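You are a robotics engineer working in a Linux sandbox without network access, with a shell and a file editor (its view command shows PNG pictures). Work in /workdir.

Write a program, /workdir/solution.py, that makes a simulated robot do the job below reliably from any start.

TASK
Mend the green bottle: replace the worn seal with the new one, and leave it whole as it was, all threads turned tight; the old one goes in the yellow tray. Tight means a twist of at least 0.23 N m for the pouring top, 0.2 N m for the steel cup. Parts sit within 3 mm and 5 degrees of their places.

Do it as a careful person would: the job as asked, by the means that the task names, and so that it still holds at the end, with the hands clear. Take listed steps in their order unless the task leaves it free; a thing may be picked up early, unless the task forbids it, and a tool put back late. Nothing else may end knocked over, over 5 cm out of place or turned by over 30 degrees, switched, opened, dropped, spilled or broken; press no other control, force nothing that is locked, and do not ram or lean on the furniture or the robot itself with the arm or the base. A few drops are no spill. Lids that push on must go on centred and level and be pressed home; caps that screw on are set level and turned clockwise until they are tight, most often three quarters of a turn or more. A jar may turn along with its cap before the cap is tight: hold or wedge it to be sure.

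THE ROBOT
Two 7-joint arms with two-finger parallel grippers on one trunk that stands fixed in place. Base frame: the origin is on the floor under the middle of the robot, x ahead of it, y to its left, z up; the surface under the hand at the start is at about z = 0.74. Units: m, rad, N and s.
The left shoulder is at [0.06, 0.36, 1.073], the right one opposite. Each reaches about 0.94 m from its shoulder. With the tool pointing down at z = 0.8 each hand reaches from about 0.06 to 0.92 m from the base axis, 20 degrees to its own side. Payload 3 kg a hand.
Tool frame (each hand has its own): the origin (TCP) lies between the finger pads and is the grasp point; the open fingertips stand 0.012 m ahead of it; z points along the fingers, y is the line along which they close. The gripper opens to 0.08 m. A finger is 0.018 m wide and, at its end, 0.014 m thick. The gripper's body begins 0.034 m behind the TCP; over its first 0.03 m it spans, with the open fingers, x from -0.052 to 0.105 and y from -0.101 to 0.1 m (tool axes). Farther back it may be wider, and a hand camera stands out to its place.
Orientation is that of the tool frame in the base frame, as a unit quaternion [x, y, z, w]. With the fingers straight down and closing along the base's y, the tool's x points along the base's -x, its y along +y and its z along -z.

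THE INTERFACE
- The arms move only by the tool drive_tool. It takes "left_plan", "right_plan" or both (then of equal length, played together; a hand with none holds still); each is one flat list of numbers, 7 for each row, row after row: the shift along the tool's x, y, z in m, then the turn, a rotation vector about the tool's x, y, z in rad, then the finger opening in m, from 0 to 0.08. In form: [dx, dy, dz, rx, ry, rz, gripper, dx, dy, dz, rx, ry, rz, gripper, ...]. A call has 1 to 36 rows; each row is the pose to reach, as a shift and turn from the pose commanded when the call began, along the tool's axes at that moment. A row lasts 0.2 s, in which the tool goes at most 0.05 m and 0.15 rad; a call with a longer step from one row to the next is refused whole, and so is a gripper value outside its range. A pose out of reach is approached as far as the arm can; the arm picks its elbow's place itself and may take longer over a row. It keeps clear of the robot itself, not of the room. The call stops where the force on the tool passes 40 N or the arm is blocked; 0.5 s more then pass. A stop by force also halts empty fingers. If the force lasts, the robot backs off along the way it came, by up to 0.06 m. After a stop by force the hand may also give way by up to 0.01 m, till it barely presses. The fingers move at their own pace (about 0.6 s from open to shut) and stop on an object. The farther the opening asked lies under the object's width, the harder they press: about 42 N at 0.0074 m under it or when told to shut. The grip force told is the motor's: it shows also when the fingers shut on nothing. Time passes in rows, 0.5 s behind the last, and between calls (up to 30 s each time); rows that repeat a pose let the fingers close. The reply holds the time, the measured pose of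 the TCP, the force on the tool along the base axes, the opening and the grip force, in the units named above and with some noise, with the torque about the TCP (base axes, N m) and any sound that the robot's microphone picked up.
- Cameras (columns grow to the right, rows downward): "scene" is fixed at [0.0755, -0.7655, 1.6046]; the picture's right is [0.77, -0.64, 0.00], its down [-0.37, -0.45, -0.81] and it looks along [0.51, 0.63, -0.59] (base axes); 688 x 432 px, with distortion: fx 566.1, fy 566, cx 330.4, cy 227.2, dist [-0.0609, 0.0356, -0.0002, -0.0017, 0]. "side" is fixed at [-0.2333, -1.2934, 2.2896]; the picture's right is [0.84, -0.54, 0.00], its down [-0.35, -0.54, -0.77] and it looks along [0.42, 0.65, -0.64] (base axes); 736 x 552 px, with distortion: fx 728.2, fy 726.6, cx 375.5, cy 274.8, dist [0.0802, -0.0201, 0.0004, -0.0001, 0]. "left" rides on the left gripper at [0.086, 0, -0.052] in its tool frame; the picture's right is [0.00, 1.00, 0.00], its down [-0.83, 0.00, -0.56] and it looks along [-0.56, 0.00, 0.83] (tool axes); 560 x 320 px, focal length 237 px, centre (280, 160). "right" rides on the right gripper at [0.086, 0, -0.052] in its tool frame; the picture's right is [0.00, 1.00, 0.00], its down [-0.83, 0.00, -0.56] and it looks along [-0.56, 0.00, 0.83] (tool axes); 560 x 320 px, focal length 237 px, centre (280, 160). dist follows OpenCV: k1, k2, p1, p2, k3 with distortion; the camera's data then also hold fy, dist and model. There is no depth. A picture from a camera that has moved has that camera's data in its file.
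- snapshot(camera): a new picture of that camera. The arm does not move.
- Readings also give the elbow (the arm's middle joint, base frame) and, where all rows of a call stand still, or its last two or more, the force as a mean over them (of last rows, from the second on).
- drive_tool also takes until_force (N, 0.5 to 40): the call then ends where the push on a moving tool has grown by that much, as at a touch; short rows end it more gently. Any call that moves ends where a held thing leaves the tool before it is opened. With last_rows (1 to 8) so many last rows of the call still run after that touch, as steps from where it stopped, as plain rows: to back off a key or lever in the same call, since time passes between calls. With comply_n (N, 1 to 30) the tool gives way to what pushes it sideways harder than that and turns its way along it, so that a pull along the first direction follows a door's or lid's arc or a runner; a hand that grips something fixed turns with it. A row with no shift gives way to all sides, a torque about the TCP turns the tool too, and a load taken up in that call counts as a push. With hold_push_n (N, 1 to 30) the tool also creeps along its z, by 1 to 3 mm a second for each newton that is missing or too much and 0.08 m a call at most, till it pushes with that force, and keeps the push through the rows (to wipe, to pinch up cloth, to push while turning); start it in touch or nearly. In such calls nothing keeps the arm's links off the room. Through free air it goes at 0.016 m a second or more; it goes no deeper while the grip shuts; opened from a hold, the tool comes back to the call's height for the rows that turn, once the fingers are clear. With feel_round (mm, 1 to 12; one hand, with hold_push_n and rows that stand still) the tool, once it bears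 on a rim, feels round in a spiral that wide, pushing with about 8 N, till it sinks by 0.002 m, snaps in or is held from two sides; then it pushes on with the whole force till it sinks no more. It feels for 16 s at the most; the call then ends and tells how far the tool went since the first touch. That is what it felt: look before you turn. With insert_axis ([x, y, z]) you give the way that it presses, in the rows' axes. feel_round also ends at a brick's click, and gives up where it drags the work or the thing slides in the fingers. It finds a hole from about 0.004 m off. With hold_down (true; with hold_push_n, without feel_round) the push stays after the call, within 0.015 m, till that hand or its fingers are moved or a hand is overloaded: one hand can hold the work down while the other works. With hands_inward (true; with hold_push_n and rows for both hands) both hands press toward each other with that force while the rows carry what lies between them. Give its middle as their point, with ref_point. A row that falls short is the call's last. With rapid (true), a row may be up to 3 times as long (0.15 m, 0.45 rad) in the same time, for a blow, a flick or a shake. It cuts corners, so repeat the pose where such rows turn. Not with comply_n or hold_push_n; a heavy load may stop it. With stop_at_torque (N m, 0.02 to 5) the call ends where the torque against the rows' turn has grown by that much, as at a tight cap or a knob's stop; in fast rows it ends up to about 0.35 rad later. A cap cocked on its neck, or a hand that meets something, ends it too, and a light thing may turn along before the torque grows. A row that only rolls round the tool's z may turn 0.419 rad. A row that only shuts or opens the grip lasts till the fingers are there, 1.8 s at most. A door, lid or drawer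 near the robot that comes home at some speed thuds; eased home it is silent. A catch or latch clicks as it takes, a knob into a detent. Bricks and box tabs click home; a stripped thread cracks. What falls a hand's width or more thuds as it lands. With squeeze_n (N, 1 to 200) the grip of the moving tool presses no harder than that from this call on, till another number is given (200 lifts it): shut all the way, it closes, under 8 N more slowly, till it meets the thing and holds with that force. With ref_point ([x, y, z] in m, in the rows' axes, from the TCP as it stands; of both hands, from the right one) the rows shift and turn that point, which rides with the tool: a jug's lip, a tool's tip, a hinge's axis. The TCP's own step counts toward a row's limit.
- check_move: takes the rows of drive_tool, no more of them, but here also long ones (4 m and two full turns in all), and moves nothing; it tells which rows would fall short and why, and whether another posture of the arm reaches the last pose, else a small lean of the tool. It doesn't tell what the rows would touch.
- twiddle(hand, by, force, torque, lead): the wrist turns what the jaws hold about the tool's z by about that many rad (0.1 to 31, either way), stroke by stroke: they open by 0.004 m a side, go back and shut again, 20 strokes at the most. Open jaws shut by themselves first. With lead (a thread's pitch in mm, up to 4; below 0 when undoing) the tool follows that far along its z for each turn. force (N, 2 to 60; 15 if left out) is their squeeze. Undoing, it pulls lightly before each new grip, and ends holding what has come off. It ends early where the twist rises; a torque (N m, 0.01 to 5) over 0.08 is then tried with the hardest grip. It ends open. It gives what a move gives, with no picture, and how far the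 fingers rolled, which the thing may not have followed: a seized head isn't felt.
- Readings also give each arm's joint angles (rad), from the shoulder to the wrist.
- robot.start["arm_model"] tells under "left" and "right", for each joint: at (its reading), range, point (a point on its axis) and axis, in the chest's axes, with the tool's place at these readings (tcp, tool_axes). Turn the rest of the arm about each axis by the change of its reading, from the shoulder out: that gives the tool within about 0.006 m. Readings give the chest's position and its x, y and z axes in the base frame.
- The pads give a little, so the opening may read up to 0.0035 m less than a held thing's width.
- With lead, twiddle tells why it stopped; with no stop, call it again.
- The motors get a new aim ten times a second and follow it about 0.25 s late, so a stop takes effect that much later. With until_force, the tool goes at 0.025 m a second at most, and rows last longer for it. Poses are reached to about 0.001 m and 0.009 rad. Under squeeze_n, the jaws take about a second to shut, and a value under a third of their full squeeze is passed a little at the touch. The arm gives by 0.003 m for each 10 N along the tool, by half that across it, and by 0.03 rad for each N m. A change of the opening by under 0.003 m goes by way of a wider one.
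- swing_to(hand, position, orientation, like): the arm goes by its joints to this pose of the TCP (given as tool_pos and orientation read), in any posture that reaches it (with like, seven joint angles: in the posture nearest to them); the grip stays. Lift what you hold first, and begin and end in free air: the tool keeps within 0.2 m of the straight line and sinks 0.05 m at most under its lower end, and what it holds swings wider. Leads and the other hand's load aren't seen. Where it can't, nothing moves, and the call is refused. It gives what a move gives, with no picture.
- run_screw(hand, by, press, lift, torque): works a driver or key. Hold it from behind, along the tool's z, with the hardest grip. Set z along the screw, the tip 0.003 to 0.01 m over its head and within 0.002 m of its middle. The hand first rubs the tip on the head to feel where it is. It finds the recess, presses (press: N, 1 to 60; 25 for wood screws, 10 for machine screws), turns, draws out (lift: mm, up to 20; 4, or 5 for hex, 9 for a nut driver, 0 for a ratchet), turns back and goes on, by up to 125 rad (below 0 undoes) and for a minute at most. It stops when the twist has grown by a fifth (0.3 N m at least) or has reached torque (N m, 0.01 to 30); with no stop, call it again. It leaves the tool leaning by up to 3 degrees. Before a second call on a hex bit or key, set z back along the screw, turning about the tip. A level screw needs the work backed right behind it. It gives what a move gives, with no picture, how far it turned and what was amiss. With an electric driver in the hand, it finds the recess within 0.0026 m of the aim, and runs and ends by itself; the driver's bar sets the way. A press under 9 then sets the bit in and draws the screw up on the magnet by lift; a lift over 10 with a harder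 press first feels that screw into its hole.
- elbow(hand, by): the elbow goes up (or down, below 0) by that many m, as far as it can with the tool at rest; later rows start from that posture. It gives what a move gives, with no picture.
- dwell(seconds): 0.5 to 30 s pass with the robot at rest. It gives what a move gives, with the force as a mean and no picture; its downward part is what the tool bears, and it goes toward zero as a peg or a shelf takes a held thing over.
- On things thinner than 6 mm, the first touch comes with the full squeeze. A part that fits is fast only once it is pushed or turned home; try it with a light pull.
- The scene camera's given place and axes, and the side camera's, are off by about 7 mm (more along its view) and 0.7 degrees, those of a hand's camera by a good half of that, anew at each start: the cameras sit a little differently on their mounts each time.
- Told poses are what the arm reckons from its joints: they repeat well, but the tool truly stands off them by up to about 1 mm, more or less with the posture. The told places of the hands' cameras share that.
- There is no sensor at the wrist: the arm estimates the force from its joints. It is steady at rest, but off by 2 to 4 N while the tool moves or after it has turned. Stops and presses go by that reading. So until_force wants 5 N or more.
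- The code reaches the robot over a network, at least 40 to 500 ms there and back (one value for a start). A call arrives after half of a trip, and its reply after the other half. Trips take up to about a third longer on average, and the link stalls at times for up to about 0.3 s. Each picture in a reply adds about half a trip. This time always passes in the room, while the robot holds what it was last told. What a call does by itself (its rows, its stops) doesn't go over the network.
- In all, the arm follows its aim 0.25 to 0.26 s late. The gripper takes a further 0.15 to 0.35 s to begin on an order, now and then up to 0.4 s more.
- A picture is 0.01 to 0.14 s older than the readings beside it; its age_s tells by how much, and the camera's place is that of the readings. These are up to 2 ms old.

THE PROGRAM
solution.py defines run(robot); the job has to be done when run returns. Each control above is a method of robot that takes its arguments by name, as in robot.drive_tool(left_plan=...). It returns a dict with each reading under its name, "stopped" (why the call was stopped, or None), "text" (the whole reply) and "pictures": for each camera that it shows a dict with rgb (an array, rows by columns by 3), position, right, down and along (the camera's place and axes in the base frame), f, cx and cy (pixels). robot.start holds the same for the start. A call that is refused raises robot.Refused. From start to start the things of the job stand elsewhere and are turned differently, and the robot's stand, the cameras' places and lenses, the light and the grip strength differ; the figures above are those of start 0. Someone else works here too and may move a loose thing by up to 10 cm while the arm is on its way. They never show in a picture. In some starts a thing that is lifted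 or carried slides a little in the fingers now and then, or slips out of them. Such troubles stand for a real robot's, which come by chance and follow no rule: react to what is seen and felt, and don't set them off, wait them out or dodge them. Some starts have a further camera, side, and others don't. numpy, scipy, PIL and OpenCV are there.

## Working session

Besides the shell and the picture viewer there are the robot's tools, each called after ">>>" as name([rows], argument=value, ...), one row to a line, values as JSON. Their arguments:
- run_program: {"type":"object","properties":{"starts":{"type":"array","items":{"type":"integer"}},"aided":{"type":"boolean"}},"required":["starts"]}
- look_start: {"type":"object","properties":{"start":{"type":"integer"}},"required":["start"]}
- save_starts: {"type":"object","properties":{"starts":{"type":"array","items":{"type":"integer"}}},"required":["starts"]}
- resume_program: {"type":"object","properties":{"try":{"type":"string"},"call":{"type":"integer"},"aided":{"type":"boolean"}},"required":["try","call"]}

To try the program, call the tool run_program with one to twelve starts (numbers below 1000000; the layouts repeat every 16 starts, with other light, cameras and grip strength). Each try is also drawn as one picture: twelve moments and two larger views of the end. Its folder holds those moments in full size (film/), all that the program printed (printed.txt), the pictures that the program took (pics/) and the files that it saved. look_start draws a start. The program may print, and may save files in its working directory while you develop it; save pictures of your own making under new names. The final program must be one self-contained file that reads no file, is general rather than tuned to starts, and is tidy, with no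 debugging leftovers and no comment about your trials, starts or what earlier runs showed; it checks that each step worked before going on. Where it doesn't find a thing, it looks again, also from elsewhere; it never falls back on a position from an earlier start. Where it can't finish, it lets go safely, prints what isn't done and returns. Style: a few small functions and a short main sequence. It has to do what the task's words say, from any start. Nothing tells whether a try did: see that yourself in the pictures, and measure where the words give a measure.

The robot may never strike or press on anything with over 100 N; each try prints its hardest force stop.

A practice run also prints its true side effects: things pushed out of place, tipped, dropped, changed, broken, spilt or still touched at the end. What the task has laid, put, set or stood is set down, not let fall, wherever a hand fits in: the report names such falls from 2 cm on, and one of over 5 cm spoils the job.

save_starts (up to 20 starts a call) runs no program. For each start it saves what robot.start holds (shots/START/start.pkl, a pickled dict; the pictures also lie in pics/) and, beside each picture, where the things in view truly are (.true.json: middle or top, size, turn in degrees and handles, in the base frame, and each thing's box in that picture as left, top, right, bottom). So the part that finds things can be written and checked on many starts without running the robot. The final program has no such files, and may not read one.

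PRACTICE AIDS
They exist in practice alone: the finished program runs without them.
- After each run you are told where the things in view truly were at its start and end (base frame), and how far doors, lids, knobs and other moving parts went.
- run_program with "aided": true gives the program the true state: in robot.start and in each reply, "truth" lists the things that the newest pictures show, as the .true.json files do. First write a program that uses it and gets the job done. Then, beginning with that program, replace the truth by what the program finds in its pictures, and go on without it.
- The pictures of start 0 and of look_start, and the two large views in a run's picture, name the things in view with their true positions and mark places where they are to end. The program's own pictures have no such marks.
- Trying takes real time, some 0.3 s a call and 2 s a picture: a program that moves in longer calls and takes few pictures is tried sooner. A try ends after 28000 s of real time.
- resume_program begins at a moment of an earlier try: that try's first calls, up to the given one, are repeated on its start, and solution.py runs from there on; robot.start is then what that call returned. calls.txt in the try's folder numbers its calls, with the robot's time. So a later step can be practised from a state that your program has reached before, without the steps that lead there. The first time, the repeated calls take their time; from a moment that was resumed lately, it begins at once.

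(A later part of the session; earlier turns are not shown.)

```bash
cd /workdir && ls runs && grep -v "stops so far: 1, the hardest at 40 N'\]" runs/012_start0/printed.txt | cut -c1-230 | head -220
```

```text
002_start0
003_start6
004_start0
005_start0
006_start0
007_start0
008_start0
009_start0
010_start5
011_start1
011_start4
012_start0
012_start14
012_start15
012_start2
012_start6
012_start9
pick new seal right t 18.2 p [ 0.6947 -0.1202  0.7591] F [-0.6  1.1  1. ] T [-0.07  0.    0.33] w 0.0512 11.5
   ++ in hand new seal [ 0.0005 -0.0002  0.0083] tilt 11 t 19.7 z 0.7883 w 0.0512
   ++ in hand new seal [0.0005 0.0001 0.017 ] tilt 2 t 24.5 z 0.765 w 0.0507
   >> 25.9 ['stopped in row 3 (right hand): the held thing left the tool; the commanded pose is now the measured ']
   ++ in hand new seal [ 0.0011 -0.001   0.0177] tilt 0 t 25.9 z 0.7627 w 0.0419
touch right t 25.9 p [0.4202 0.284  0.7627] F [-0.8 -0.4  1.3] T [ 0.09 -0.17 -0.02] w 0.0419 0.0
       new seal [0.419, 0.283, 0.745] -11.0 0
       new seal [0.419, 0.283, 0.745] -11.0 0
hold right t 45.4 p [0.5977 0.1305 0.7999] F [-0.4 -5.5  0.3] T [-0.02 -0.34 -0.12] w 0.059 41.8
[0.298, 0.965, 0.311, 1.693, 2.044, 0.997, 0.312] 80.44780770057947
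       steel cup [0.598, 0.134, 0.882] 26.0 0
       steel cup [0.598, 0.133, 0.883] 136.0 0
       steel cup [0.598, 0.133, 0.883] -114.0 0
       steel cup [0.598, 0.134, 0.884] -4.0 0
       steel cup [0.598, 0.134, 0.885] 105.0 0
       steel cup [0.598, 0.133, 0.886] -145.0 0
pull left t 81.3 p [0.5977 0.1336 0.896 ] F [ 4.5  2.7 -8.2] T [-0.56 -0.23  0.1 ] w 0.0585 41.5
       steel cup [0.598, 0.134, 0.887] -35.0 0
   ** moved steel cup [0.598, 0.134, 0.887] -> [0.598, 0.133, 0.893] tilt 0 t 87.8 hands [0.5982, 0.1328, 0.9009] [0.5977, 0.1303, 0.7997]
pull left t 87.8 p [0.5982 0.1328 0.9009] F [1.8 2.5 0.7] T [-0.25  0.15  0.02] w 0.0585 41.7
   ++ in hand steel cup [ 0.0006 -0.0006  0.0078] tilt 0 t 88.9 z 0.9068 w 0.0585
       vacuum bottle [0.598, 0.133, 0.809] -85.0 0
   >> 96.4 ['stopped in row 5 (left hand): the force on the tool changed by as much as was asked; the commanded p']
touch left t 96.4 p [0.42   0.4833 0.7731] F [-0.2 -0.2 -0.3] T [-0.02 -0.07 -0.1 ] w 0.0585 41.5
       steel cup [0.42, 0.484, 0.766] -80.0 0
       steel cup [0.42, 0.484, 0.765] -80.0 0
       pouring top [0.6, 0.133, 0.881] 25.0 1
       pouring top [0.6, 0.133, 0.882] 135.0 1
       pouring top [0.6, 0.132, 0.883] -115.0 1
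       pouring top [0.6, 0.132, 0.884] -5.0 1
       pouring top [0.6, 0.132, 0.885] 105.0 1
       pouring top [0.6, 0.132, 0.886] -144.0 1
pull left t 134.9 p [0.5993 0.1333 0.8905] F [-1.9  3.6 -9.8] T [-0.33 -0.06 -0.03] w 0.0504 41.6
       pouring top [0.6, 0.132, 0.886] -34.0 0
   ** moved pouring top [0.6, 0.132, 0.886] -> [0.601, 0.132, 0.892] tilt 0 t 141.4 hands [0.6001, 0.1325, 0.8941] [0.5982, 0.1303, 0.7997]
pull left t 141.4 p [0.6001 0.1325 0.8941] F [-1.9 -0.3 -3. ] T [-0.03 -0.26 -0.06] w 0.0504 42.0
   ** moved pouring top [0.601, 0.132, 0.892] -> [0.6, 0.132, 0.886] tilt 1 t 142.3 hands [0.5996, 0.1328, 0.8883] [0.5988, 0.1301, 0.7999]
   >> 146.7 ['stops so far: 1, the hardest at 40 N', 'stopped in row 13 (left hand): the force on the tool passed its limit at 40 N (the readings are from']
STROKE STOP left t 146.7 p [0.5994 0.1343 0.891 ] F [0.5 2.4 0. ] T [-0.26  0.06 -0.18] w 0.0504 40.9
       pouring top [0.6, 0.132, 0.886] -6.0 1
   ** moved pouring top [0.6, 0.132, 0.886] -> [0.6, 0.131, 0.893] tilt 1 t 147.9 hands [0.5993, 0.1328, 0.8977] [0.599, 0.1298, 0.7997]
pull left t 147.9 p [0.5993 0.1328 0.8977] F [ 0.7  2.8 -0.8] T [-0.41  0.01 -0.18] w 0.0502 40.7
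   ++ in hand pouring top [-0.0018 -0.0005  0.0048] tilt 1 t 149.0 z 0.9038 w 0.0502
       vacuum bottle [0.6, 0.133, 0.809] -59.0 1
   >> 156.3 ['stops so far: 1, the hardest at 40 N', 'stopped in row 5 (left hand): the force on the tool changed by as much as was asked; the commanded p']
touch left t 156.3 p [0.4203 0.3829 0.76  ] F [-0.9  0.9  0.2] T [-0.13 -0.25 -0.08] w 0.0502 40.8
       pouring top [0.42, 0.38, 0.755] -32.0 1
       pouring top [0.42, 0.381, 0.755] -32.0 0
at worn left t 164.0 p [0.5979 0.1345 0.8701] F [-1.  -0.2  1.4] T [-0.09 -0.15 -0.25] w 0.066 0.1
grip worn left t 166.3 p [0.5984 0.1344 0.8704] F [ 0.1 -0.6  1. ] T [-0.04 -0.09 -0.25] w 0.0517 12.1
   ++ in hand worn seal [-0.0004 -0.0002  0.0099] tilt 1 t 169.2 z 0.9059 w 0.0517
lift worn left t 169.2 p [0.5982 0.1344 0.9059] F [-0.7  1.  -1.2] T [-0.07 -0.24 -0.11] w 0.0517 12.2
   >> 174.3 ['stops so far: 1, the hardest at 40 N', 'stopped in row 5 (left hand): the force on the tool changed by as much as was asked; the commanded p']
touch left t 174.3 p [0.7237 0.2839 0.7588] F [-0.3 -1.7  0.9] T [ 0.21 -0.18 -0.11] w 0.0517 12.4
       worn seal [0.724, 0.283, 0.749] -50.0 0
       worn seal [0.723, 0.283, 0.749] -50.0 0
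pick new seal left t 186.6 p [0.419  0.283  0.7549] F [ 0.2 -0.9  1.9] T [ 0.16  0.08 -0.06] w 0.0512 12.5
   ++ in hand new seal [ 0.0003 -0.0003  0.0103] tilt 0 t 188.0 z 0.7853 w 0.0512
       new seal [0.599, 0.134, 0.891] -21.0 0
       vacuum bottle [0.599, 0.133, 0.809] -60.0 1
   >> 194.9 ['stops so far: 1, the hardest at 40 N', 'stopped in row 9 (left hand): the force on the tool changed by as much as was asked; the commanded p']
seal on left t 194.9 p [0.5987 0.1334 0.8702] F [ 0.1 -2.1  0.9] T [0.34 0.25 0.1 ] w 0.0512 12.6
       new seal [0.599, 0.133, 0.86] -21.0 0
       new seal [0.599, 0.133, 0.86] -21.0 1
pick pouring top left t 206.8 p [0.4203 0.381  0.7587] F [0.6 1.  1.2] T [-0.3   0.23  0.19] w 0.0507 42.0
   ++ in hand pouring top [-0.0001 -0.0001  0.0033] tilt 0 t 208.3 z 0.7883 w 0.0507
       pouring top [0.598, 0.133, 0.901] 14.0 0
       vacuum bottle [0.599, 0.133, 0.809] -60.0 1
   >> 214.8 ['stops so far: 1, the hardest at 40 N', 'stopped in row 5 (left hand): the force on the tool changed by as much as was asked; the commanded p']
seat 0.8905 left t 214.8 p [0.5984 0.1333 0.8897] F [-0.2  0.3  0.5] T [0.12 0.12 0.02] w 0.0507 42.1
       pouring top [0.599, 0.133, 0.886] 14.0 0
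turned 110 left t 219.5 p [0.5985 0.1332 0.889 ] F [ 2.3 -0.3  2.6] T [-0.04 -0.41 -0.03] w 0.0507 41.6
       pouring top [0.598, 0.133, 0.885] -96.0 0
       vacuum bottle [0.598, 0.133, 0.809] -60.0 0
turned 220 left t 224.5 p [0.5991 0.1326 0.8877] F [ 0.1 -0.2  3.2] T [-0.25  0.   -0.17] w 0.0507 42.1
       pouring top [0.599, 0.132, 0.884] 154.0 0
       vacuum bottle [0.598, 0.133, 0.809] -61.0 0
turned 330 left t 230.0 p [0.5988 0.1326 0.8868] F [1.8 1.1 3. ] T [-0.12  0.2   0.05] w 0.051 41.6
       pouring top [0.599, 0.133, 0.883] 44.0 0
       vacuum bottle [0.599, 0.133, 0.809] -61.0 0
turned 440 left t 235.4 p [0.5988 0.1323 0.8864] F [ 0.1 -0.9  1.5] T [ 0.05 -0.27 -0.26] w 0.051 41.6
       pouring top [0.598, 0.132, 0.883] -67.0 0
       vacuum bottle [0.598, 0.133, 0.809] -61.0 0
turned 550 left t 240.8 p [0.5991 0.1323 0.8853] F [ 0.1 -0.5  3.2] T [-0.05  0.1   0.03] w 0.051 41.9
       pouring top [0.599, 0.132, 0.882] -177.0 0
       vacuum bottle [0.598, 0.133, 0.809] -61.0 0
turned 660 left t 248.5 p [0.5992 0.1326 0.8842] F [0.4 1.6 2.7] T [-0.17 -0.17 -0.03] w 0.0507 41.4
       pouring top [0.599, 0.132, 0.881] 74.0 0
       vacuum bottle [0.598, 0.133, 0.809] -62.0 0
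   >> 255.2 ['stops so far: 1, the hardest at 40 N', 'stopped in row 13 (left hand): the torque grew by the amount asked; the commanded pose is now the me']
turned 735 left t 255.2 p [0.5992 0.1328 0.8833] F [0.2 0.7 2. ] T [-0.14  0.09 -0.48] w 0.0507 42.0
       pouring top [0.599, 0.133, 0.88] -2.0 0
       vacuum bottle [0.599, 0.133, 0.809] -63.0 0
zero -0.14 0.06 0.07 16.6
  step 0 0.19 0.12 0.02 err 0.031 -3.0 -65.0 0.88 0.809
  step 1 0.3 0.33 -0.11 err 0.029 -3.0 -65.0 0.88 0.809
  step 2 0.21 0.2 -0.21 err 0.027 -3.0 -65.0 0.88 0.809
  step 3 0.41 0.4 -0.31 err 0.033 -4.0 -65.0 0.88 0.809
  step 4 0.45 0.39 -0.29 err 0.031 -4.0 -65.0 0.88 0.809
  step 5 0.39 0.35 -0.3 err 0.029 -4.0 -65.0 0.88 0.809
  step 6 0.25 0.27 -0.36 err 0.029 -4.0 -65.0 0.88 0.809
  step 7 0.19 0.2 -0.24 err 0.024 -4.0 -65.0 0.88 0.809
open -0.08 -0.02
   ** moved steel cup [0.42, 0.484, 0.765] -> [0.414, 0.484, 0.765] tilt 0 t 290.9 hands [0.4143, 0.4807, 0.7725] [0.5983, 0.1296, 0.7993]
pick steel cup left t 290.9 p [0.4143 0.4807 0.7725] F [0.  0.4 0.4] T [-0.16 -0.16  0.06] w 0.0585 41.3
   ++ in hand steel cup [ 0.0033 -0.0004  0.0073] tilt 0 t 292.4 z 0.8023 w 0.0585
       steel cup [0.599, 0.134, 0.929] -33.0 0
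       vacuum bottle [0.599, 0.133, 0.809] -64.0 0
   >> 300.9 ['stops so far: 1, the hardest at 40 N', 'stopped in row 12 (left hand): the force on the tool changed by as much as was asked; the commanded ']
seat 0.8955 left t 300.9 p [0.6012 0.1316 0.8941] F [-1.9  0.7  0.6] T [-0.04 -0.12  0.01] w 0.0585 42.1
       steel cup [0.599, 0.133, 0.887] -33.0 0
turned 110 left t 306.0 p [0.5992 0.1322 0.8935] F [-5.1  0.3  3.6] T [-0.18  0.48  0.04] w 0.0585 42.1
       steel cup [0.601, 0.133, 0.886] -144.0 1
       vacuum bottle [0.6, 0.133, 0.809] -65.0 1
turned 220 left t 312.1 p [0.5988 0.1333 0.8926] F [-0.7  2.6  1.9] T [ 0.   -0.31 -0.1 ] w 0.0585 42.1
       steel cup [0.599, 0.133, 0.885] 105.0 0
       vacuum bottle [0.599, 0.133, 0.809] -64.0 0
turned 330 left t 317.5 p [0.5989 0.1332 0.8918] F [3.9 2.6 0.6] T [-0.52  0.25 -0.06] w 0.059 42.0
       steel cup [0.599, 0.133, 0.884] -5.0 0
       vacuum bottle [0.599, 0.133, 0.809] -64.0 0
turned 440 left t 322.9 p [0.5993 0.1335 0.8914] F [-0.2  1.6  8.1] T [-0.07  0.09  0.  ] w 0.0593 42.4
       steel cup [0.599, 0.133, 0.883] -115.0 0
       vacuum bottle [0.599, 0.133, 0.809] -65.0 0
turned 550 left t 328.5 p [0.599  0.1336 0.8901] F [0.4 0.4 2.7] T [-0.07 -0.02 -0.07] w 0.0593 41.3
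       steel cup [0.599, 0.133, 0.882] 135.0 0
       vacuum bottle [0.599, 0.133, 0.809] -65.0 0
turned 660 left t 336.3 p [0.5988 0.1334 0.8895] F [0.8 2.6 8.2] T [-0.18  0.14 -0.08] w 0.0595 41.8
       steel cup [0.599, 0.133, 0.881] 25.0 0
       vacuum bottle [0.599, 0.133, 0.808] -65.0 0
   >> 342.9 ['stops so far: 1, the hardest at 40 N', 'stopped in row 10 (left hand): the torque grew by the amount asked; the commanded pose is now the me']
turned 720 left t 342.9 p [0.5993 0.1337 0.8885] F [0.2 0.9 1. ] T [-0.14 -0.3  -0.11] w 0.0593 41.9
       steel cup [0.599, 0.133, 0.881] -35.0 0
       vacuum bottle [0.599, 0.133, 0.809] -66.0 0
zero -0.08 -0.09 -0.06 42.1
  step 0 1.02 1.01 -1.07 err 0.033 -37.0 -68.0 0.881 0.808
  step 1 1.11 1.1 -1.04 err 0.032 -41.0 -71.0 0.881 0.809
  step 2 1.36 1.36 -1.31 err 0.042 -42.0 -72.0 0.881 0.809
  step 3 1.02 0.85 -0.67 err 0.027 -41.0 -72.0 0.881 0.809
  step 4 0.92 0.94 -0.66 err 0.025 -41.0 -72.0 0.881 0.809
  step 5 0.41 0.38 -0.26 err 0.015 -41.0 -71.0 0.881 0.809
  step 6 0.79 0.73 -0.54 err 0.029 -41.0 -72.0 0.881 0.809
  step 7 1.21 1.31 -1.0 err 0.04 -42.0 -72.0 0.881 0.809
open 0.0 0.27
```

```bash
cd /workdir && grep -v "stops so far: 1, the hardest at 40 N'\]" runs/012_start15/printed.txt | cut -c1-230 | head -90; for s in 6 14 9; do echo == $s; grep -E "\*\*|\+\+|STOP|LOST|pull|>>.*stopped" runs/012_start$s/printed.txt | cut -c1-200; done
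```

```text
pick new seal right t 18.9 p [ 0.7666 -0.2854  0.7541] F [ 1.4 -0.5  2.2] T [ 0.05  0.03 -0.02] w 0.0516 13.3
   ++ in hand new seal [-0.0005  0.0004  0.0086] tilt 0 t 20.4 z 0.7836 w 0.0516
   >> 27.3 ['stopped in row 5 (right hand): the force on the tool changed by as much as was asked; the commanded ']
touch right t 27.3 p [0.4209 0.1255 0.7537] F [-2.   0.6  1.1] T [-0.01 -0.17 -0.08] w 0.0516 13.9
       new seal [0.421, 0.125, 0.745] -97.0 0
       new seal [0.421, 0.125, 0.745] -97.0 0
hold right t 43.4 p [ 0.7453 -0.0272  0.8003] F [ 3.  -0.5  5.7] T [-0.23  0.09  0.06] w 0.0594 38.8
[0.202, 1.007, 0.112, 1.56, 2.135, 1.063, 0.428] 63.99512951114173
   ** moved steel cup [0.746, -0.025, 0.881] -> [0.722, -0.011, 0.881] tilt 0 t 45.3 hands [0.4198, 0.4998, 1.0798] [0.7216, -0.0134, 0.8003]
   ++ in hand vacuum bottle [ 0.0089 -0.0007  0.0016] tilt 0 t 45.3 z 0.8003 w 0.0594
shifted right t 45.3 p [ 0.7216 -0.0134  0.8003] F [ 2.  -0.2  4.4] T [-0.03  0.08  0.14] w 0.0594 38.9
       vacuum bottle [0.722, -0.011, 0.809] -44.0 0
       steel cup [0.721, -0.011, 0.882] 66.0 0
       steel cup [0.722, -0.012, 0.883] 176.0 0
       steel cup [0.721, -0.011, 0.883] -73.0 0
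       steel cup [0.722, -0.012, 0.884] 37.0 0
       steel cup [0.721, -0.011, 0.885] 148.0 0
       steel cup [0.721, -0.012, 0.886] -102.0 0
pull left t 82.1 p [ 0.7218 -0.0116  0.8955] F [  4.1  -1.  -10.4] T [ 0.24 -0.31  0.13] w 0.0594 39.1
       steel cup [0.721, -0.012, 0.887] 8.0 0
   ** moved steel cup [0.721, -0.012, 0.887] -> [0.721, -0.012, 0.893] tilt 0 t 89.6 hands [0.7218, -0.0122, 0.9006] [0.7216, -0.0136, 0.8002]
pull left t 89.6 p [ 0.7218 -0.0122  0.9006] F [-1.2 -1.6 -1.1] T [ 0.02 -0.02 -0.08] w 0.0594 38.9
   ++ in hand steel cup [ 0.0005 -0.0006  0.0067] tilt 0 t 90.7 z 0.9057 w 0.0594
       vacuum bottle [0.722, -0.012, 0.809] -43.0 0
   >> 98.7 ['stopped in row 5 (left hand): the force on the tool changed by as much as was asked; the commanded p']
touch left t 98.7 p [0.4189 0.3249 0.7728] F [-0.2  1.   3.2] T [-0.21  0.03 -0.01] w 0.0594 39.0
       steel cup [0.419, 0.325, 0.766] -21.0 0
       steel cup [0.419, 0.325, 0.765] -21.0 0
       pouring top [0.721, -0.011, 0.881] 67.0 0
       pouring top [0.721, -0.011, 0.882] 177.0 0
       pouring top [0.721, -0.011, 0.883] -73.0 0
       pouring top [0.721, -0.011, 0.884] 37.0 0
       pouring top [0.721, -0.011, 0.885] 147.0 0
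       pouring top [0.721, -0.011, 0.886] -103.0 0
pull left t 136.9 p [ 0.7216 -0.0097  0.8939] F [-0.3 -0.4 -6.7] T [-0.13  0.03 -0.24] w 0.0504 38.4
   ** moved vacuum bottle [0.722, -0.011, 0.811] -> [0.722, -0.01, 0.815] tilt 1 t 137.9 hands [0.7216, -0.0094, 0.897] [0.7223, -0.0118, 0.8064]
   ++ in hand pouring top [-0.0007  0.      0.005 ] tilt 1 t 137.9 z 0.897 w 0.0504
   ** moved vacuum bottle [0.723, -0.01, 0.815] -> [0.724, -0.008, 0.837] tilt 3 t 139.8 hands [0.722, -0.0102, 0.9395] [0.724, -0.0095, 0.8162]
   ** moved worn seal [0.722, -0.01, 0.866] -> [0.722, -0.011, 0.889] tilt 3 t 139.8 hands [0.722, -0.0102, 0.9395] [0.724, -0.0095, 0.8162]
   >> 139.8 ['stops so far: 1, the hardest at 40 N', 'stopped in row 4 (right hand): the force on the tool passed its limit at 40 N (the readings are from']
   ++ in hand pouring top [ 0.0001 -0.0022  0.0255] tilt 3 t 139.8 z 0.9395 w 0.0324
       vacuum bottle [0.723, -0.008, 0.837] -37.0 3
   ++ in hand pouring top [-0.2385  0.3027 -0.1302] tilt 4 t 144.2 z 0.7817 w 0.0
   ++ in hand pouring top [-0.2383  0.3023 -0.1466] tilt 4 t 146.8 z 0.7644 w 0.0
touch left t 146.8 p [0.418  0.2254 0.7644] F [2.4 0.6 0. ] T [-0.06  0.39  0.11] w 0.0 30.4
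       pouring top [0.721, -0.012, 0.911] -86.0 4
       pouring top [0.721, -0.012, 0.911] -86.0 4
   ** moved pouring top [0.721, -0.012, 0.911] -> [0.715, -0.026, 0.908] tilt 14 t None hands None None
   ** moved worn seal [0.721, -0.011, 0.885] -> [0.717, -0.021, 0.883] tilt 14 t None hands None None
   ** moved vacuum bottle [0.723, -0.01, 0.833] -> [0.722, -0.013, 0.828] tilt 15 t 155.1 hands [0.7179, -0.0182, 0.885] [0.7229, -0.012, 0.8131]
   ** moved pouring top [0.715, -0.026, 0.907] -> [0.713, -0.031, 0.902] tilt 15 t 155.1 hands [0.7179, -0.0182, 0.885] [0.7229, -0.012, 0.8131]
   ** moved worn seal [0.717, -0.021, 0.883] -> [0.715, -0.025, 0.878] tilt 15 t 155.1 hands [0.7179, -0.0182, 0.885] [0.7229, -0.012, 0.8131]
at worn left t 155.1 p [ 0.7179 -0.0182  0.885 ] F [5.5 4.2 8.2] T [ 0.21  0.47 -0.08] w 0.0657 0.0
grip worn left t 156.5 p [ 0.7185 -0.0189  0.8845] F [5.9 3.4 7.3] T [ 0.21  0.28 -0.16] w 0.0585 14.4
   ** moved vacuum bottle [0.721, -0.013, 0.828] -> [0.723, -0.01, 0.833] tilt 14 t 158.4 hands [0.7162, -0.0208, 0.8928] [0.7241, -0.0089, 0.8179]
   ** moved pouring top [0.713, -0.03, 0.902] -> [0.714, -0.026, 0.907] tilt 14 t 158.4 hands [0.7162, -0.0208, 0.8928] [0.7241, -0.0089, 0.8179]
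   >> 158.4 ['stops so far: 1, the hardest at 40 N', 'stopped in row 3 (left hand): the held thing left the tool; the commanded pose is now the measured o']
   ++ in hand worn seal [-0.0003 -0.0001  0.0098] tilt 14 t 158.4 z 0.8928 w 0.0513
lift worn left t 158.4 p [ 0.7162 -0.0208  0.8928] F [ 1.6  0.3 -0.7] T [0.   0.02 0.  ] w 0.0513 14.4
       worn seal [0.717, -0.022, 0.883] -34.0 14
at worn left t 163.0 p [ 0.7162 -0.0202  0.8912] F [0.3 1.6 2.2] T [-0.3   0.2   0.29] w 0.0663 0.0
grip worn left t 164.7 p [ 0.7167 -0.0205  0.8929] F [ 2.5 -0.5  2.2] T [-0.18  0.07  0.27] w 0.0507 39.0
   ** moved vacuum bottle [0.723, -0.01, 0.833] -> [0.724, -0.009, 0.838] tilt 14 t 166.1 hands [0.7168, -0.0198, 0.9] [0.7249, -0.0079, 0.822]
   ** moved pouring top [0.714, -0.026, 0.907] -> [0.714, -0.025, 0.912] tilt 14 t 166.1 hands [0.7168, -0.0198, 0.9] [0.7249, -0.0079, 0.822]
   ++ in hand worn seal [-0.001   0.0007  0.01  ] tilt 14 t 166.1 z 0.9 w 0.051
lift worn left t 166.1 p [ 0.7168 -0.0198  0.9   ] F [ 3.1 -1.6 -4.2] T [-0.02 -0.02 -0.1 ] w 0.051 38.8
   ** moved vacuum bottle [0.724, -0.009, 0.837] -> [0.72, -0.003, 0.849] tilt 15 t 167.8 hands [0.7091, -0.0151, 0.9177] [0.7225, -0.003, 0.8327]
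   ** moved pouring top [0.714, -0.025, 0.911] -> [0.708, -0.018, 0.923] tilt 15 t 167.8 hands [0.7091, -0.0151, 0.9177] [0.7225, -0.003, 0.8327]
   >> 167.8 ['stops so far: 2, the hardest at 46 N', 'stopped in row 3 (right hand): the force on the tool passed its limit at 46 N (the readings are from']
   ++ in hand worn seal [ 0.0021 -0.0002  0.0147] tilt 15 t 167.8 z 0.9177 w 0.0513
LOST
       worn seal [0.71, -0.014, 0.903] -35.0 15
   ** moved worn seal [0.71, -0.014, 0.903] -> [0.712, -0.014, 0.898] tilt 15 t 169.2 hands [0.7085, -0.0157, 0.915] [0.7221, -0.0033, 0.8329]
   >> 169.2 ['stops so far: 2, the hardest at 46 N']
STUCK worn
== 6
   ** moved seal card [0.786, -0.283, 0.743] -> [0.787, -0.277, 0.744] tilt 1 t 22.8 hands [0.4196, 0.5003, 1.0803] [0.8226, -0.1957, 0.7571]
   ++ in hand new seal [ 0.001  -0.0005  0.0125] tilt 1 t 25.0 z 0.7835 w 0.0512
   >> 32.7 ['stopped in row 5 (right hand): the force on the tool changed by as much as was asked; the commanded ']
   ** moved steel cup [0.754, -0.048, 0.881] -> [0.715, -0.025, 0.881] tilt 0 t 55.1 hands [0.4198, 0.5003, 1.0802] [0.7137, -0.0264, 0.8008]
   ++ in hand vacuum bottle [0.0083 0.0005 0.0011] tilt 0 t 55.1 z 0.8008 w 0.0588
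pull left t 99.5 p [ 0.7141 -0.0254  0.8951] F [  4.1  -3.6 -10.1] T [-0.4  -1.02  0.23] w 0.0586 36.2
   ** moved steel cup [0.713, -0.024, 0.888] -> [0.713, -0.024, 0.892] tilt 0 t 107.7 hands [0.7133, -0.026, 0.8998] [0.7126, -0.0261, 0.8008]
pull left t 107.7 p [ 0.7133 -0.026   0.8998] F [ 0.2 -2.7 -5.4] T [-0.21 -0.78  0.3 ] w 0.0588 35.5
   ++ in hand steel cup [ 0.0031 -0.      0.0077] tilt 1 t 109.0 z 0.9067 w 0.0588
   >> 118.9 ['stopped in row 5 (left hand): the force on the tool changed by as much as was asked; the commanded p']
pull left t 161.1 p [ 0.7154 -0.0242  0.8923] F [ 1.2 -0.9 -7.9] T [ 0.32  0.2  -0.23] w 0.0506 35.9
   ** moved pouring top [0.716, -0.025, 0.886] -> [0.716, -0.025, 0.891] tilt 0 t 168.5 hands [0.7152, -0.0245, 0.8962] [0.7137, -0.0268, 0.8007]
pull left t 168.5 p [ 0.7152 -0.0245  0.8962] F [ 0.6 -1.5  0.5] T [ 0.35 -0.02 -0.37] w 0.0504 36.4
   ++ in hand pouring top [-0.0009  0.0007  0.0047] tilt 1 t 169.8 z 0.9027 w 0.0504
   >> 179.2 ['stopped in row 5 (left hand): the force on the tool changed by as much as was asked; the commanded p']
   ++ in hand worn seal [0.0004 0.0001 0.0089] tilt 0 t 194.3 z 0.9049 w 0.051
   >> 201.0 ['stopped in row 5 (left hand): the force on the tool changed by as much as was asked; the commanded p']
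   ++ in hand new seal [ 0.0014 -0.0001  0.0086] tilt 0 t 218.0 z 0.7836 w 0.0514
   ++ in hand pouring top [ 0.0011 -0.0002  0.004 ] tilt 0 t 243.3 z 0.789 w 0.0504
   >> 251.3 ['stopped in row 5 (left hand): the force on the tool changed by as much as was asked; the commanded p']
   >> 264.8 ['stopped in row 5 (left hand): the torque grew by the amount asked; the commanded pose is now the mea']
   ++ in hand steel cup [0.0013 0.     0.0075] tilt 0 t 313.4 z 0.8035 w 0.0588
   >> 323.5 ['stopped in row 12 (left hand): the force on the tool changed by as much as was asked; the commanded ']
   >> 373.1 ['stopped in row 8 (left hand): the torque grew by the amount asked; the commanded pose is now the mea']
   ** moved vacuum bottle [0.715, -0.026, 0.809] -> [0.754, -0.05, 0.809] tilt 0 t 414.3 hands [0.4982, 0.2978, 1.0501] [0.7523, -0.0516, 0.8006]
   ** moved new seal [0.715, -0.026, 0.86] -> [0.754, -0.05, 0.86] tilt 0 t 414.3 hands [0.4982, 0.2978, 1.0501] [0.7523, -0.0516, 0.8006]
   ** moved pouring top [0.715, -0.026, 0.884] -> [0.754, -0.05, 0.884] tilt 0 t 414.3 hands [0.4982, 0.2978, 1.0501] [0.7523, -0.0516, 0.8006]
   ** moved steel cup [0.715, -0.026, 0.881] -> [0.754, -0.05, 0.881] tilt 0 t 414.3 hands [0.4982, 0.2978, 1.0501] [0.7523, -0.0516, 0.8006]
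== 14
   ++ in hand new seal [ 0.     -0.0005  0.0088] tilt 11 t 20.1 z 0.7888 w 0.052
   >> 26.8 ['stopped in row 5 (right hand): the force on the tool changed by as much as was asked; the commanded ']
   ++ in hand new seal [0.0001 0.0002 0.0078] tilt 0 t 26.8 z 0.7538 w 0.0519
   ** moved steel cup [0.751, -0.073, 0.881] -> [0.703, -0.044, 0.881] tilt 0 t 45.8 hands [0.4206, 0.499, 1.08] [0.7021, -0.0448, 0.7995]
   ++ in hand vacuum bottle [0.0096 0.0004 0.0003] tilt 0 t 45.8 z 0.7995 w 0.0587
pull left t 88.8 p [ 0.7032 -0.0441  0.8956] F [ 5.2 -2.3 -8.6] T [ 0.08 -0.6   0.02] w 0.0587 33.1
   ** moved steel cup [0.702, -0.043, 0.887] -> [0.701, -0.042, 0.892] tilt 0 t 96.5 hands [0.7026, -0.0445, 0.8996] [0.7017, -0.0442, 0.7997]
pull left t 96.5 p [ 0.7026 -0.0445  0.8996] F [ 2.3 -2.2 -2.1] T [ 0.01 -0.33 -0.11] w 0.0588 33.5
   ++ in hand steel cup [0.003  0.0004 0.0079] tilt 0 t 97.6 z 0.9059 w 0.0588
   >> 105.4 ['stopped in row 5 (left hand): the force on the tool changed by as much as was asked; the commanded p']
   ++ in hand steel cup [ 0.0024 -0.0008  0.0069] tilt 0 t 105.4 z 0.7729 w 0.0587
pull left t 144.3 p [ 0.7028 -0.0447  0.8914] F [ 2.8 -0.3 -9. ] T [-0.07 -0.23  0.14] w 0.0508 33.2
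   ** moved pouring top [0.703, -0.045, 0.886] -> [0.703, -0.045, 0.892] tilt 1 t 150.9 hands [0.703, -0.0453, 0.8964] [0.7022, -0.0457, 0.7995]
pull left t 150.9 p [ 0.703  -0.0453  0.8964] F [ 0.6 -0.6 -1.5] T [-0.02  0.12  0.27] w 0.0508 32.5
   ++ in hand pouring top [ 0.0002 -0.0002  0.0033] tilt 1 t 152.0 z 0.9023 w 0.0508
   >> 159.7 ['stopped in row 5 (left hand): the force on the tool changed by as much as was asked; the commanded p']
   ++ in hand worn seal [-0.0019 -0.0003  0.0089] tilt 0 t 172.4 z 0.9059 w 0.0512
   >> 177.7 ['stopped in row 5 (left hand): the force on the tool changed by as much as was asked; the commanded p']
   ++ in hand new seal [ 0.0011 -0.0005  0.0079] tilt 0 t 191.4 z 0.7829 w 0.0519
   >> 197.8 ['stopped in row 6 (left hand): the force on the tool changed by as much as was asked; the commanded p']
   ** moved new seal [0.704, -0.045, 0.88] -> [0.702, -0.044, 0.86] tilt 0 t 199.0 hands [0.7036, -0.0454, 0.8878] [0.7015, -0.0456, 0.7995]
   ++ in hand pouring top [-0.0005  0.0004  0.0054] tilt 0 t 210.7 z 0.7904 w 0.0507
   >> 217.4 ['stopped in row 5 (left hand): the force on the tool changed by as much as was asked; the commanded p']
   >> 258.8 ['stopped in row 11 (left hand): the torque grew by the amount asked; the commanded pose is now the me']
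   ** moved steel cup [0.418, 0.322, 0.765] -> [0.412, 0.322, 0.766] tilt 0 t 297.5 hands [0.4124, 0.3164, 0.7725] [0.701, -0.0459, 0.7995]
   ++ in hand steel cup [ 0.0061 -0.0003  0.007 ] tilt 0 t 299.1 z 0.803 w 0.0587
   >> 308.1 ['stopped in row 8 (left hand): the force on the tool changed by as much as was asked (hand on the oth']
   ** moved steel cup [0.702, -0.044, 0.906] -> [0.702, -0.044, 0.887] tilt 0 t 309.0 hands [0.7041, -0.0493, 0.8939] [0.7006, -0.0458, 0.7995]
   ** moved vacuum bottle [0.701, -0.045, 0.809] -> [0.705, -0.048, 0.809] tilt 2 t 312.9 hands [0.7018, -0.0493, 0.8936] [0.7033, -0.0487, 0.8]
   ** moved new seal [0.701, -0.044, 0.86] -> [0.705, -0.048, 0.861] tilt 2 t 312.9 hands [0.7018, -0.0493, 0.8936] [0.7033, -0.0487, 0.8]
   ** moved pouring top [0.702, -0.044, 0.88] -> [0.707, -0.048, 0.881] tilt 2 t 312.9 hands [0.7018, -0.0493, 0.8936] [0.7033, -0.0487, 0.8]
   ** moved steel cup [0.702, -0.044, 0.887] -> [0.707, -0.049, 0.887] tilt 2 t 312.9 hands [0.7018, -0.0493, 0.8936] [0.7033, -0.0487, 0.8]
   ** moved vacuum bottle [0.705, -0.048, 0.809] -> [0.702, -0.045, 0.809] tilt 0 t 318.1 hands [0.7024, -0.0454, 0.8926] [0.7005, -0.0464, 0.7997]
   ** moved new seal [0.705, -0.048, 0.861] -> [0.701, -0.045, 0.86] tilt 0 t 318.1 hands [0.7024, -0.0454, 0.8926] [0.7005, -0.0464, 0.7997]
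   ** moved pouring top [0.707, -0.048, 0.881] -> [0.702, -0.045, 0.88] tilt 0 t 318.1 hands [0.7024, -0.0454, 0.8926] [0.7005, -0.0464, 0.7997]
   ** moved steel cup [0.707, -0.049, 0.887] -> [0.702, -0.045, 0.886] tilt 0 t 318.1 hands [0.7024, -0.0454, 0.8926] [0.7005, -0.0464, 0.7997]
   >> 352.3 ['stopped in row 9 (left hand): the torque grew by the amount asked; the commanded pose is now the mea']
   ** moved vacuum bottle [0.703, -0.044, 0.808] -> [0.749, -0.075, 0.809] tilt 0 t 386.0 hands [0.4978, 0.2977, 1.0513] [0.7466, -0.0771, 0.7992]
   ** moved new seal [0.702, -0.044, 0.86] -> [0.748, -0.074, 0.86] tilt 0 t 386.0 hands [0.4978, 0.2977, 1.0513] [0.7466, -0.0771, 0.7992]
   ** moved steel cup [0.703, -0.044, 0.881] -> [0.749, -0.074, 0.881] tilt 0 t 386.0 hands [0.4978, 0.2977, 1.0513] [0.7466, -0.0771, 0.7992]
== 9
   ++ in hand new seal [ 0.0016 -0.0006  0.0078] tilt 0 t 21.9 z 0.783 w 0.0512
   >> 28.6 ['stops so far: 1, the hardest at 40 N', 'stopped in row 5 (right hand): the force on the tool passed its limit at 40 N (the readings are from']
pull left t 85.6 p [ 0.6123 -0.036   0.8968] F [ 5.5 -1.5 -9.4] T [-0.1  -0.17 -0.1 ] w 0.0594 38.3
   ** moved steel cup [0.611, -0.036, 0.888] -> [0.611, -0.036, 0.893] tilt 0 t 93.2 hands [0.6119, -0.0374, 0.9014] [0.6111, -0.0384, 0.7992]
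pull left t 93.2 p [ 0.6119 -0.0374  0.9014] F [ 4.   0.3 -1. ] T [-0.16  0.03  0.07] w 0.0594 37.6
   ++ in hand steel cup [0.0015 0.0004 0.0077] tilt 0 t 94.3 z 0.9067 w 0.0594
   >> 102.4 ['stops so far: 1, the hardest at 40 N', 'stopped in row 5 (left hand): the force on the tool changed by as much as was asked; the commanded p']
pull left t 141.8 p [ 0.613  -0.0371  0.8916] F [-0.2  2.2 -7.5] T [-0.23 -0.14 -0.08] w 0.0507 37.7
   ** moved pouring top [0.614, -0.038, 0.886] -> [0.614, -0.038, 0.892] tilt 0 t 148.3 hands [0.6134, -0.0375, 0.8954] [0.6115, -0.0393, 0.7992]
pull left t 148.3 p [ 0.6134 -0.0375  0.8954] F [ 0.   1.2 -1.6] T [-0.13 -0.15 -0.22] w 0.0507 37.5
   ++ in hand pouring top [-0.0007  0.0001  0.0037] tilt 0 t 149.4 z 0.9017 w 0.0507
   >> 157.4 ['stops so far: 1, the hardest at 40 N', 'stopped in row 5 (left hand): the force on the tool changed by as much as was asked; the commanded p']
   ++ in hand worn seal [ 0.0003 -0.0003  0.0081] tilt 0 t 170.3 z 0.9041 w 0.0518
   >> 176.1 ['stops so far: 1, the hardest at 40 N', 'stopped in row 5 (left hand): the force on the tool changed by as much as was asked; the commanded p']
   ++ in hand new seal [-0.0013 -0.      0.0107] tilt 1 t 190.3 z 0.7857 w 0.0515
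   >> 197.5 ['stops so far: 1, the hardest at 40 N', 'stopped in row 9 (left hand): the force on the tool changed by as much as was asked; the commanded p']
   ++ in hand pouring top [0.0005 0.0001 0.004 ] tilt 0 t 211.5 z 0.789 w 0.0507
   >> 218.4 ['stops so far: 1, the hardest at 40 N', 'stopped in row 5 (left hand): the force on the tool changed by as much as was asked; the commanded p']
   >> 261.7 ['stops so far: 1, the hardest at 40 N', 'stopped in row 12 (left hand): the torque grew by the amount asked; the commanded pose is now the me']
   ++ in hand steel cup [ 0.0013 -0.0001  0.0083] tilt 0 t 301.8 z 0.8043 w 0.0594
   >> 310.7 ['stops so far: 1, the hardest at 40 N', 'stopped in row 12 (left hand): the force on the tool changed by as much as was asked; the commanded ']
   >> 353.8 ['stops so far: 1, the hardest at 40 N', 'stopped in row 11 (left hand): the torque grew by the amount asked; the commanded pose is now the me']
```

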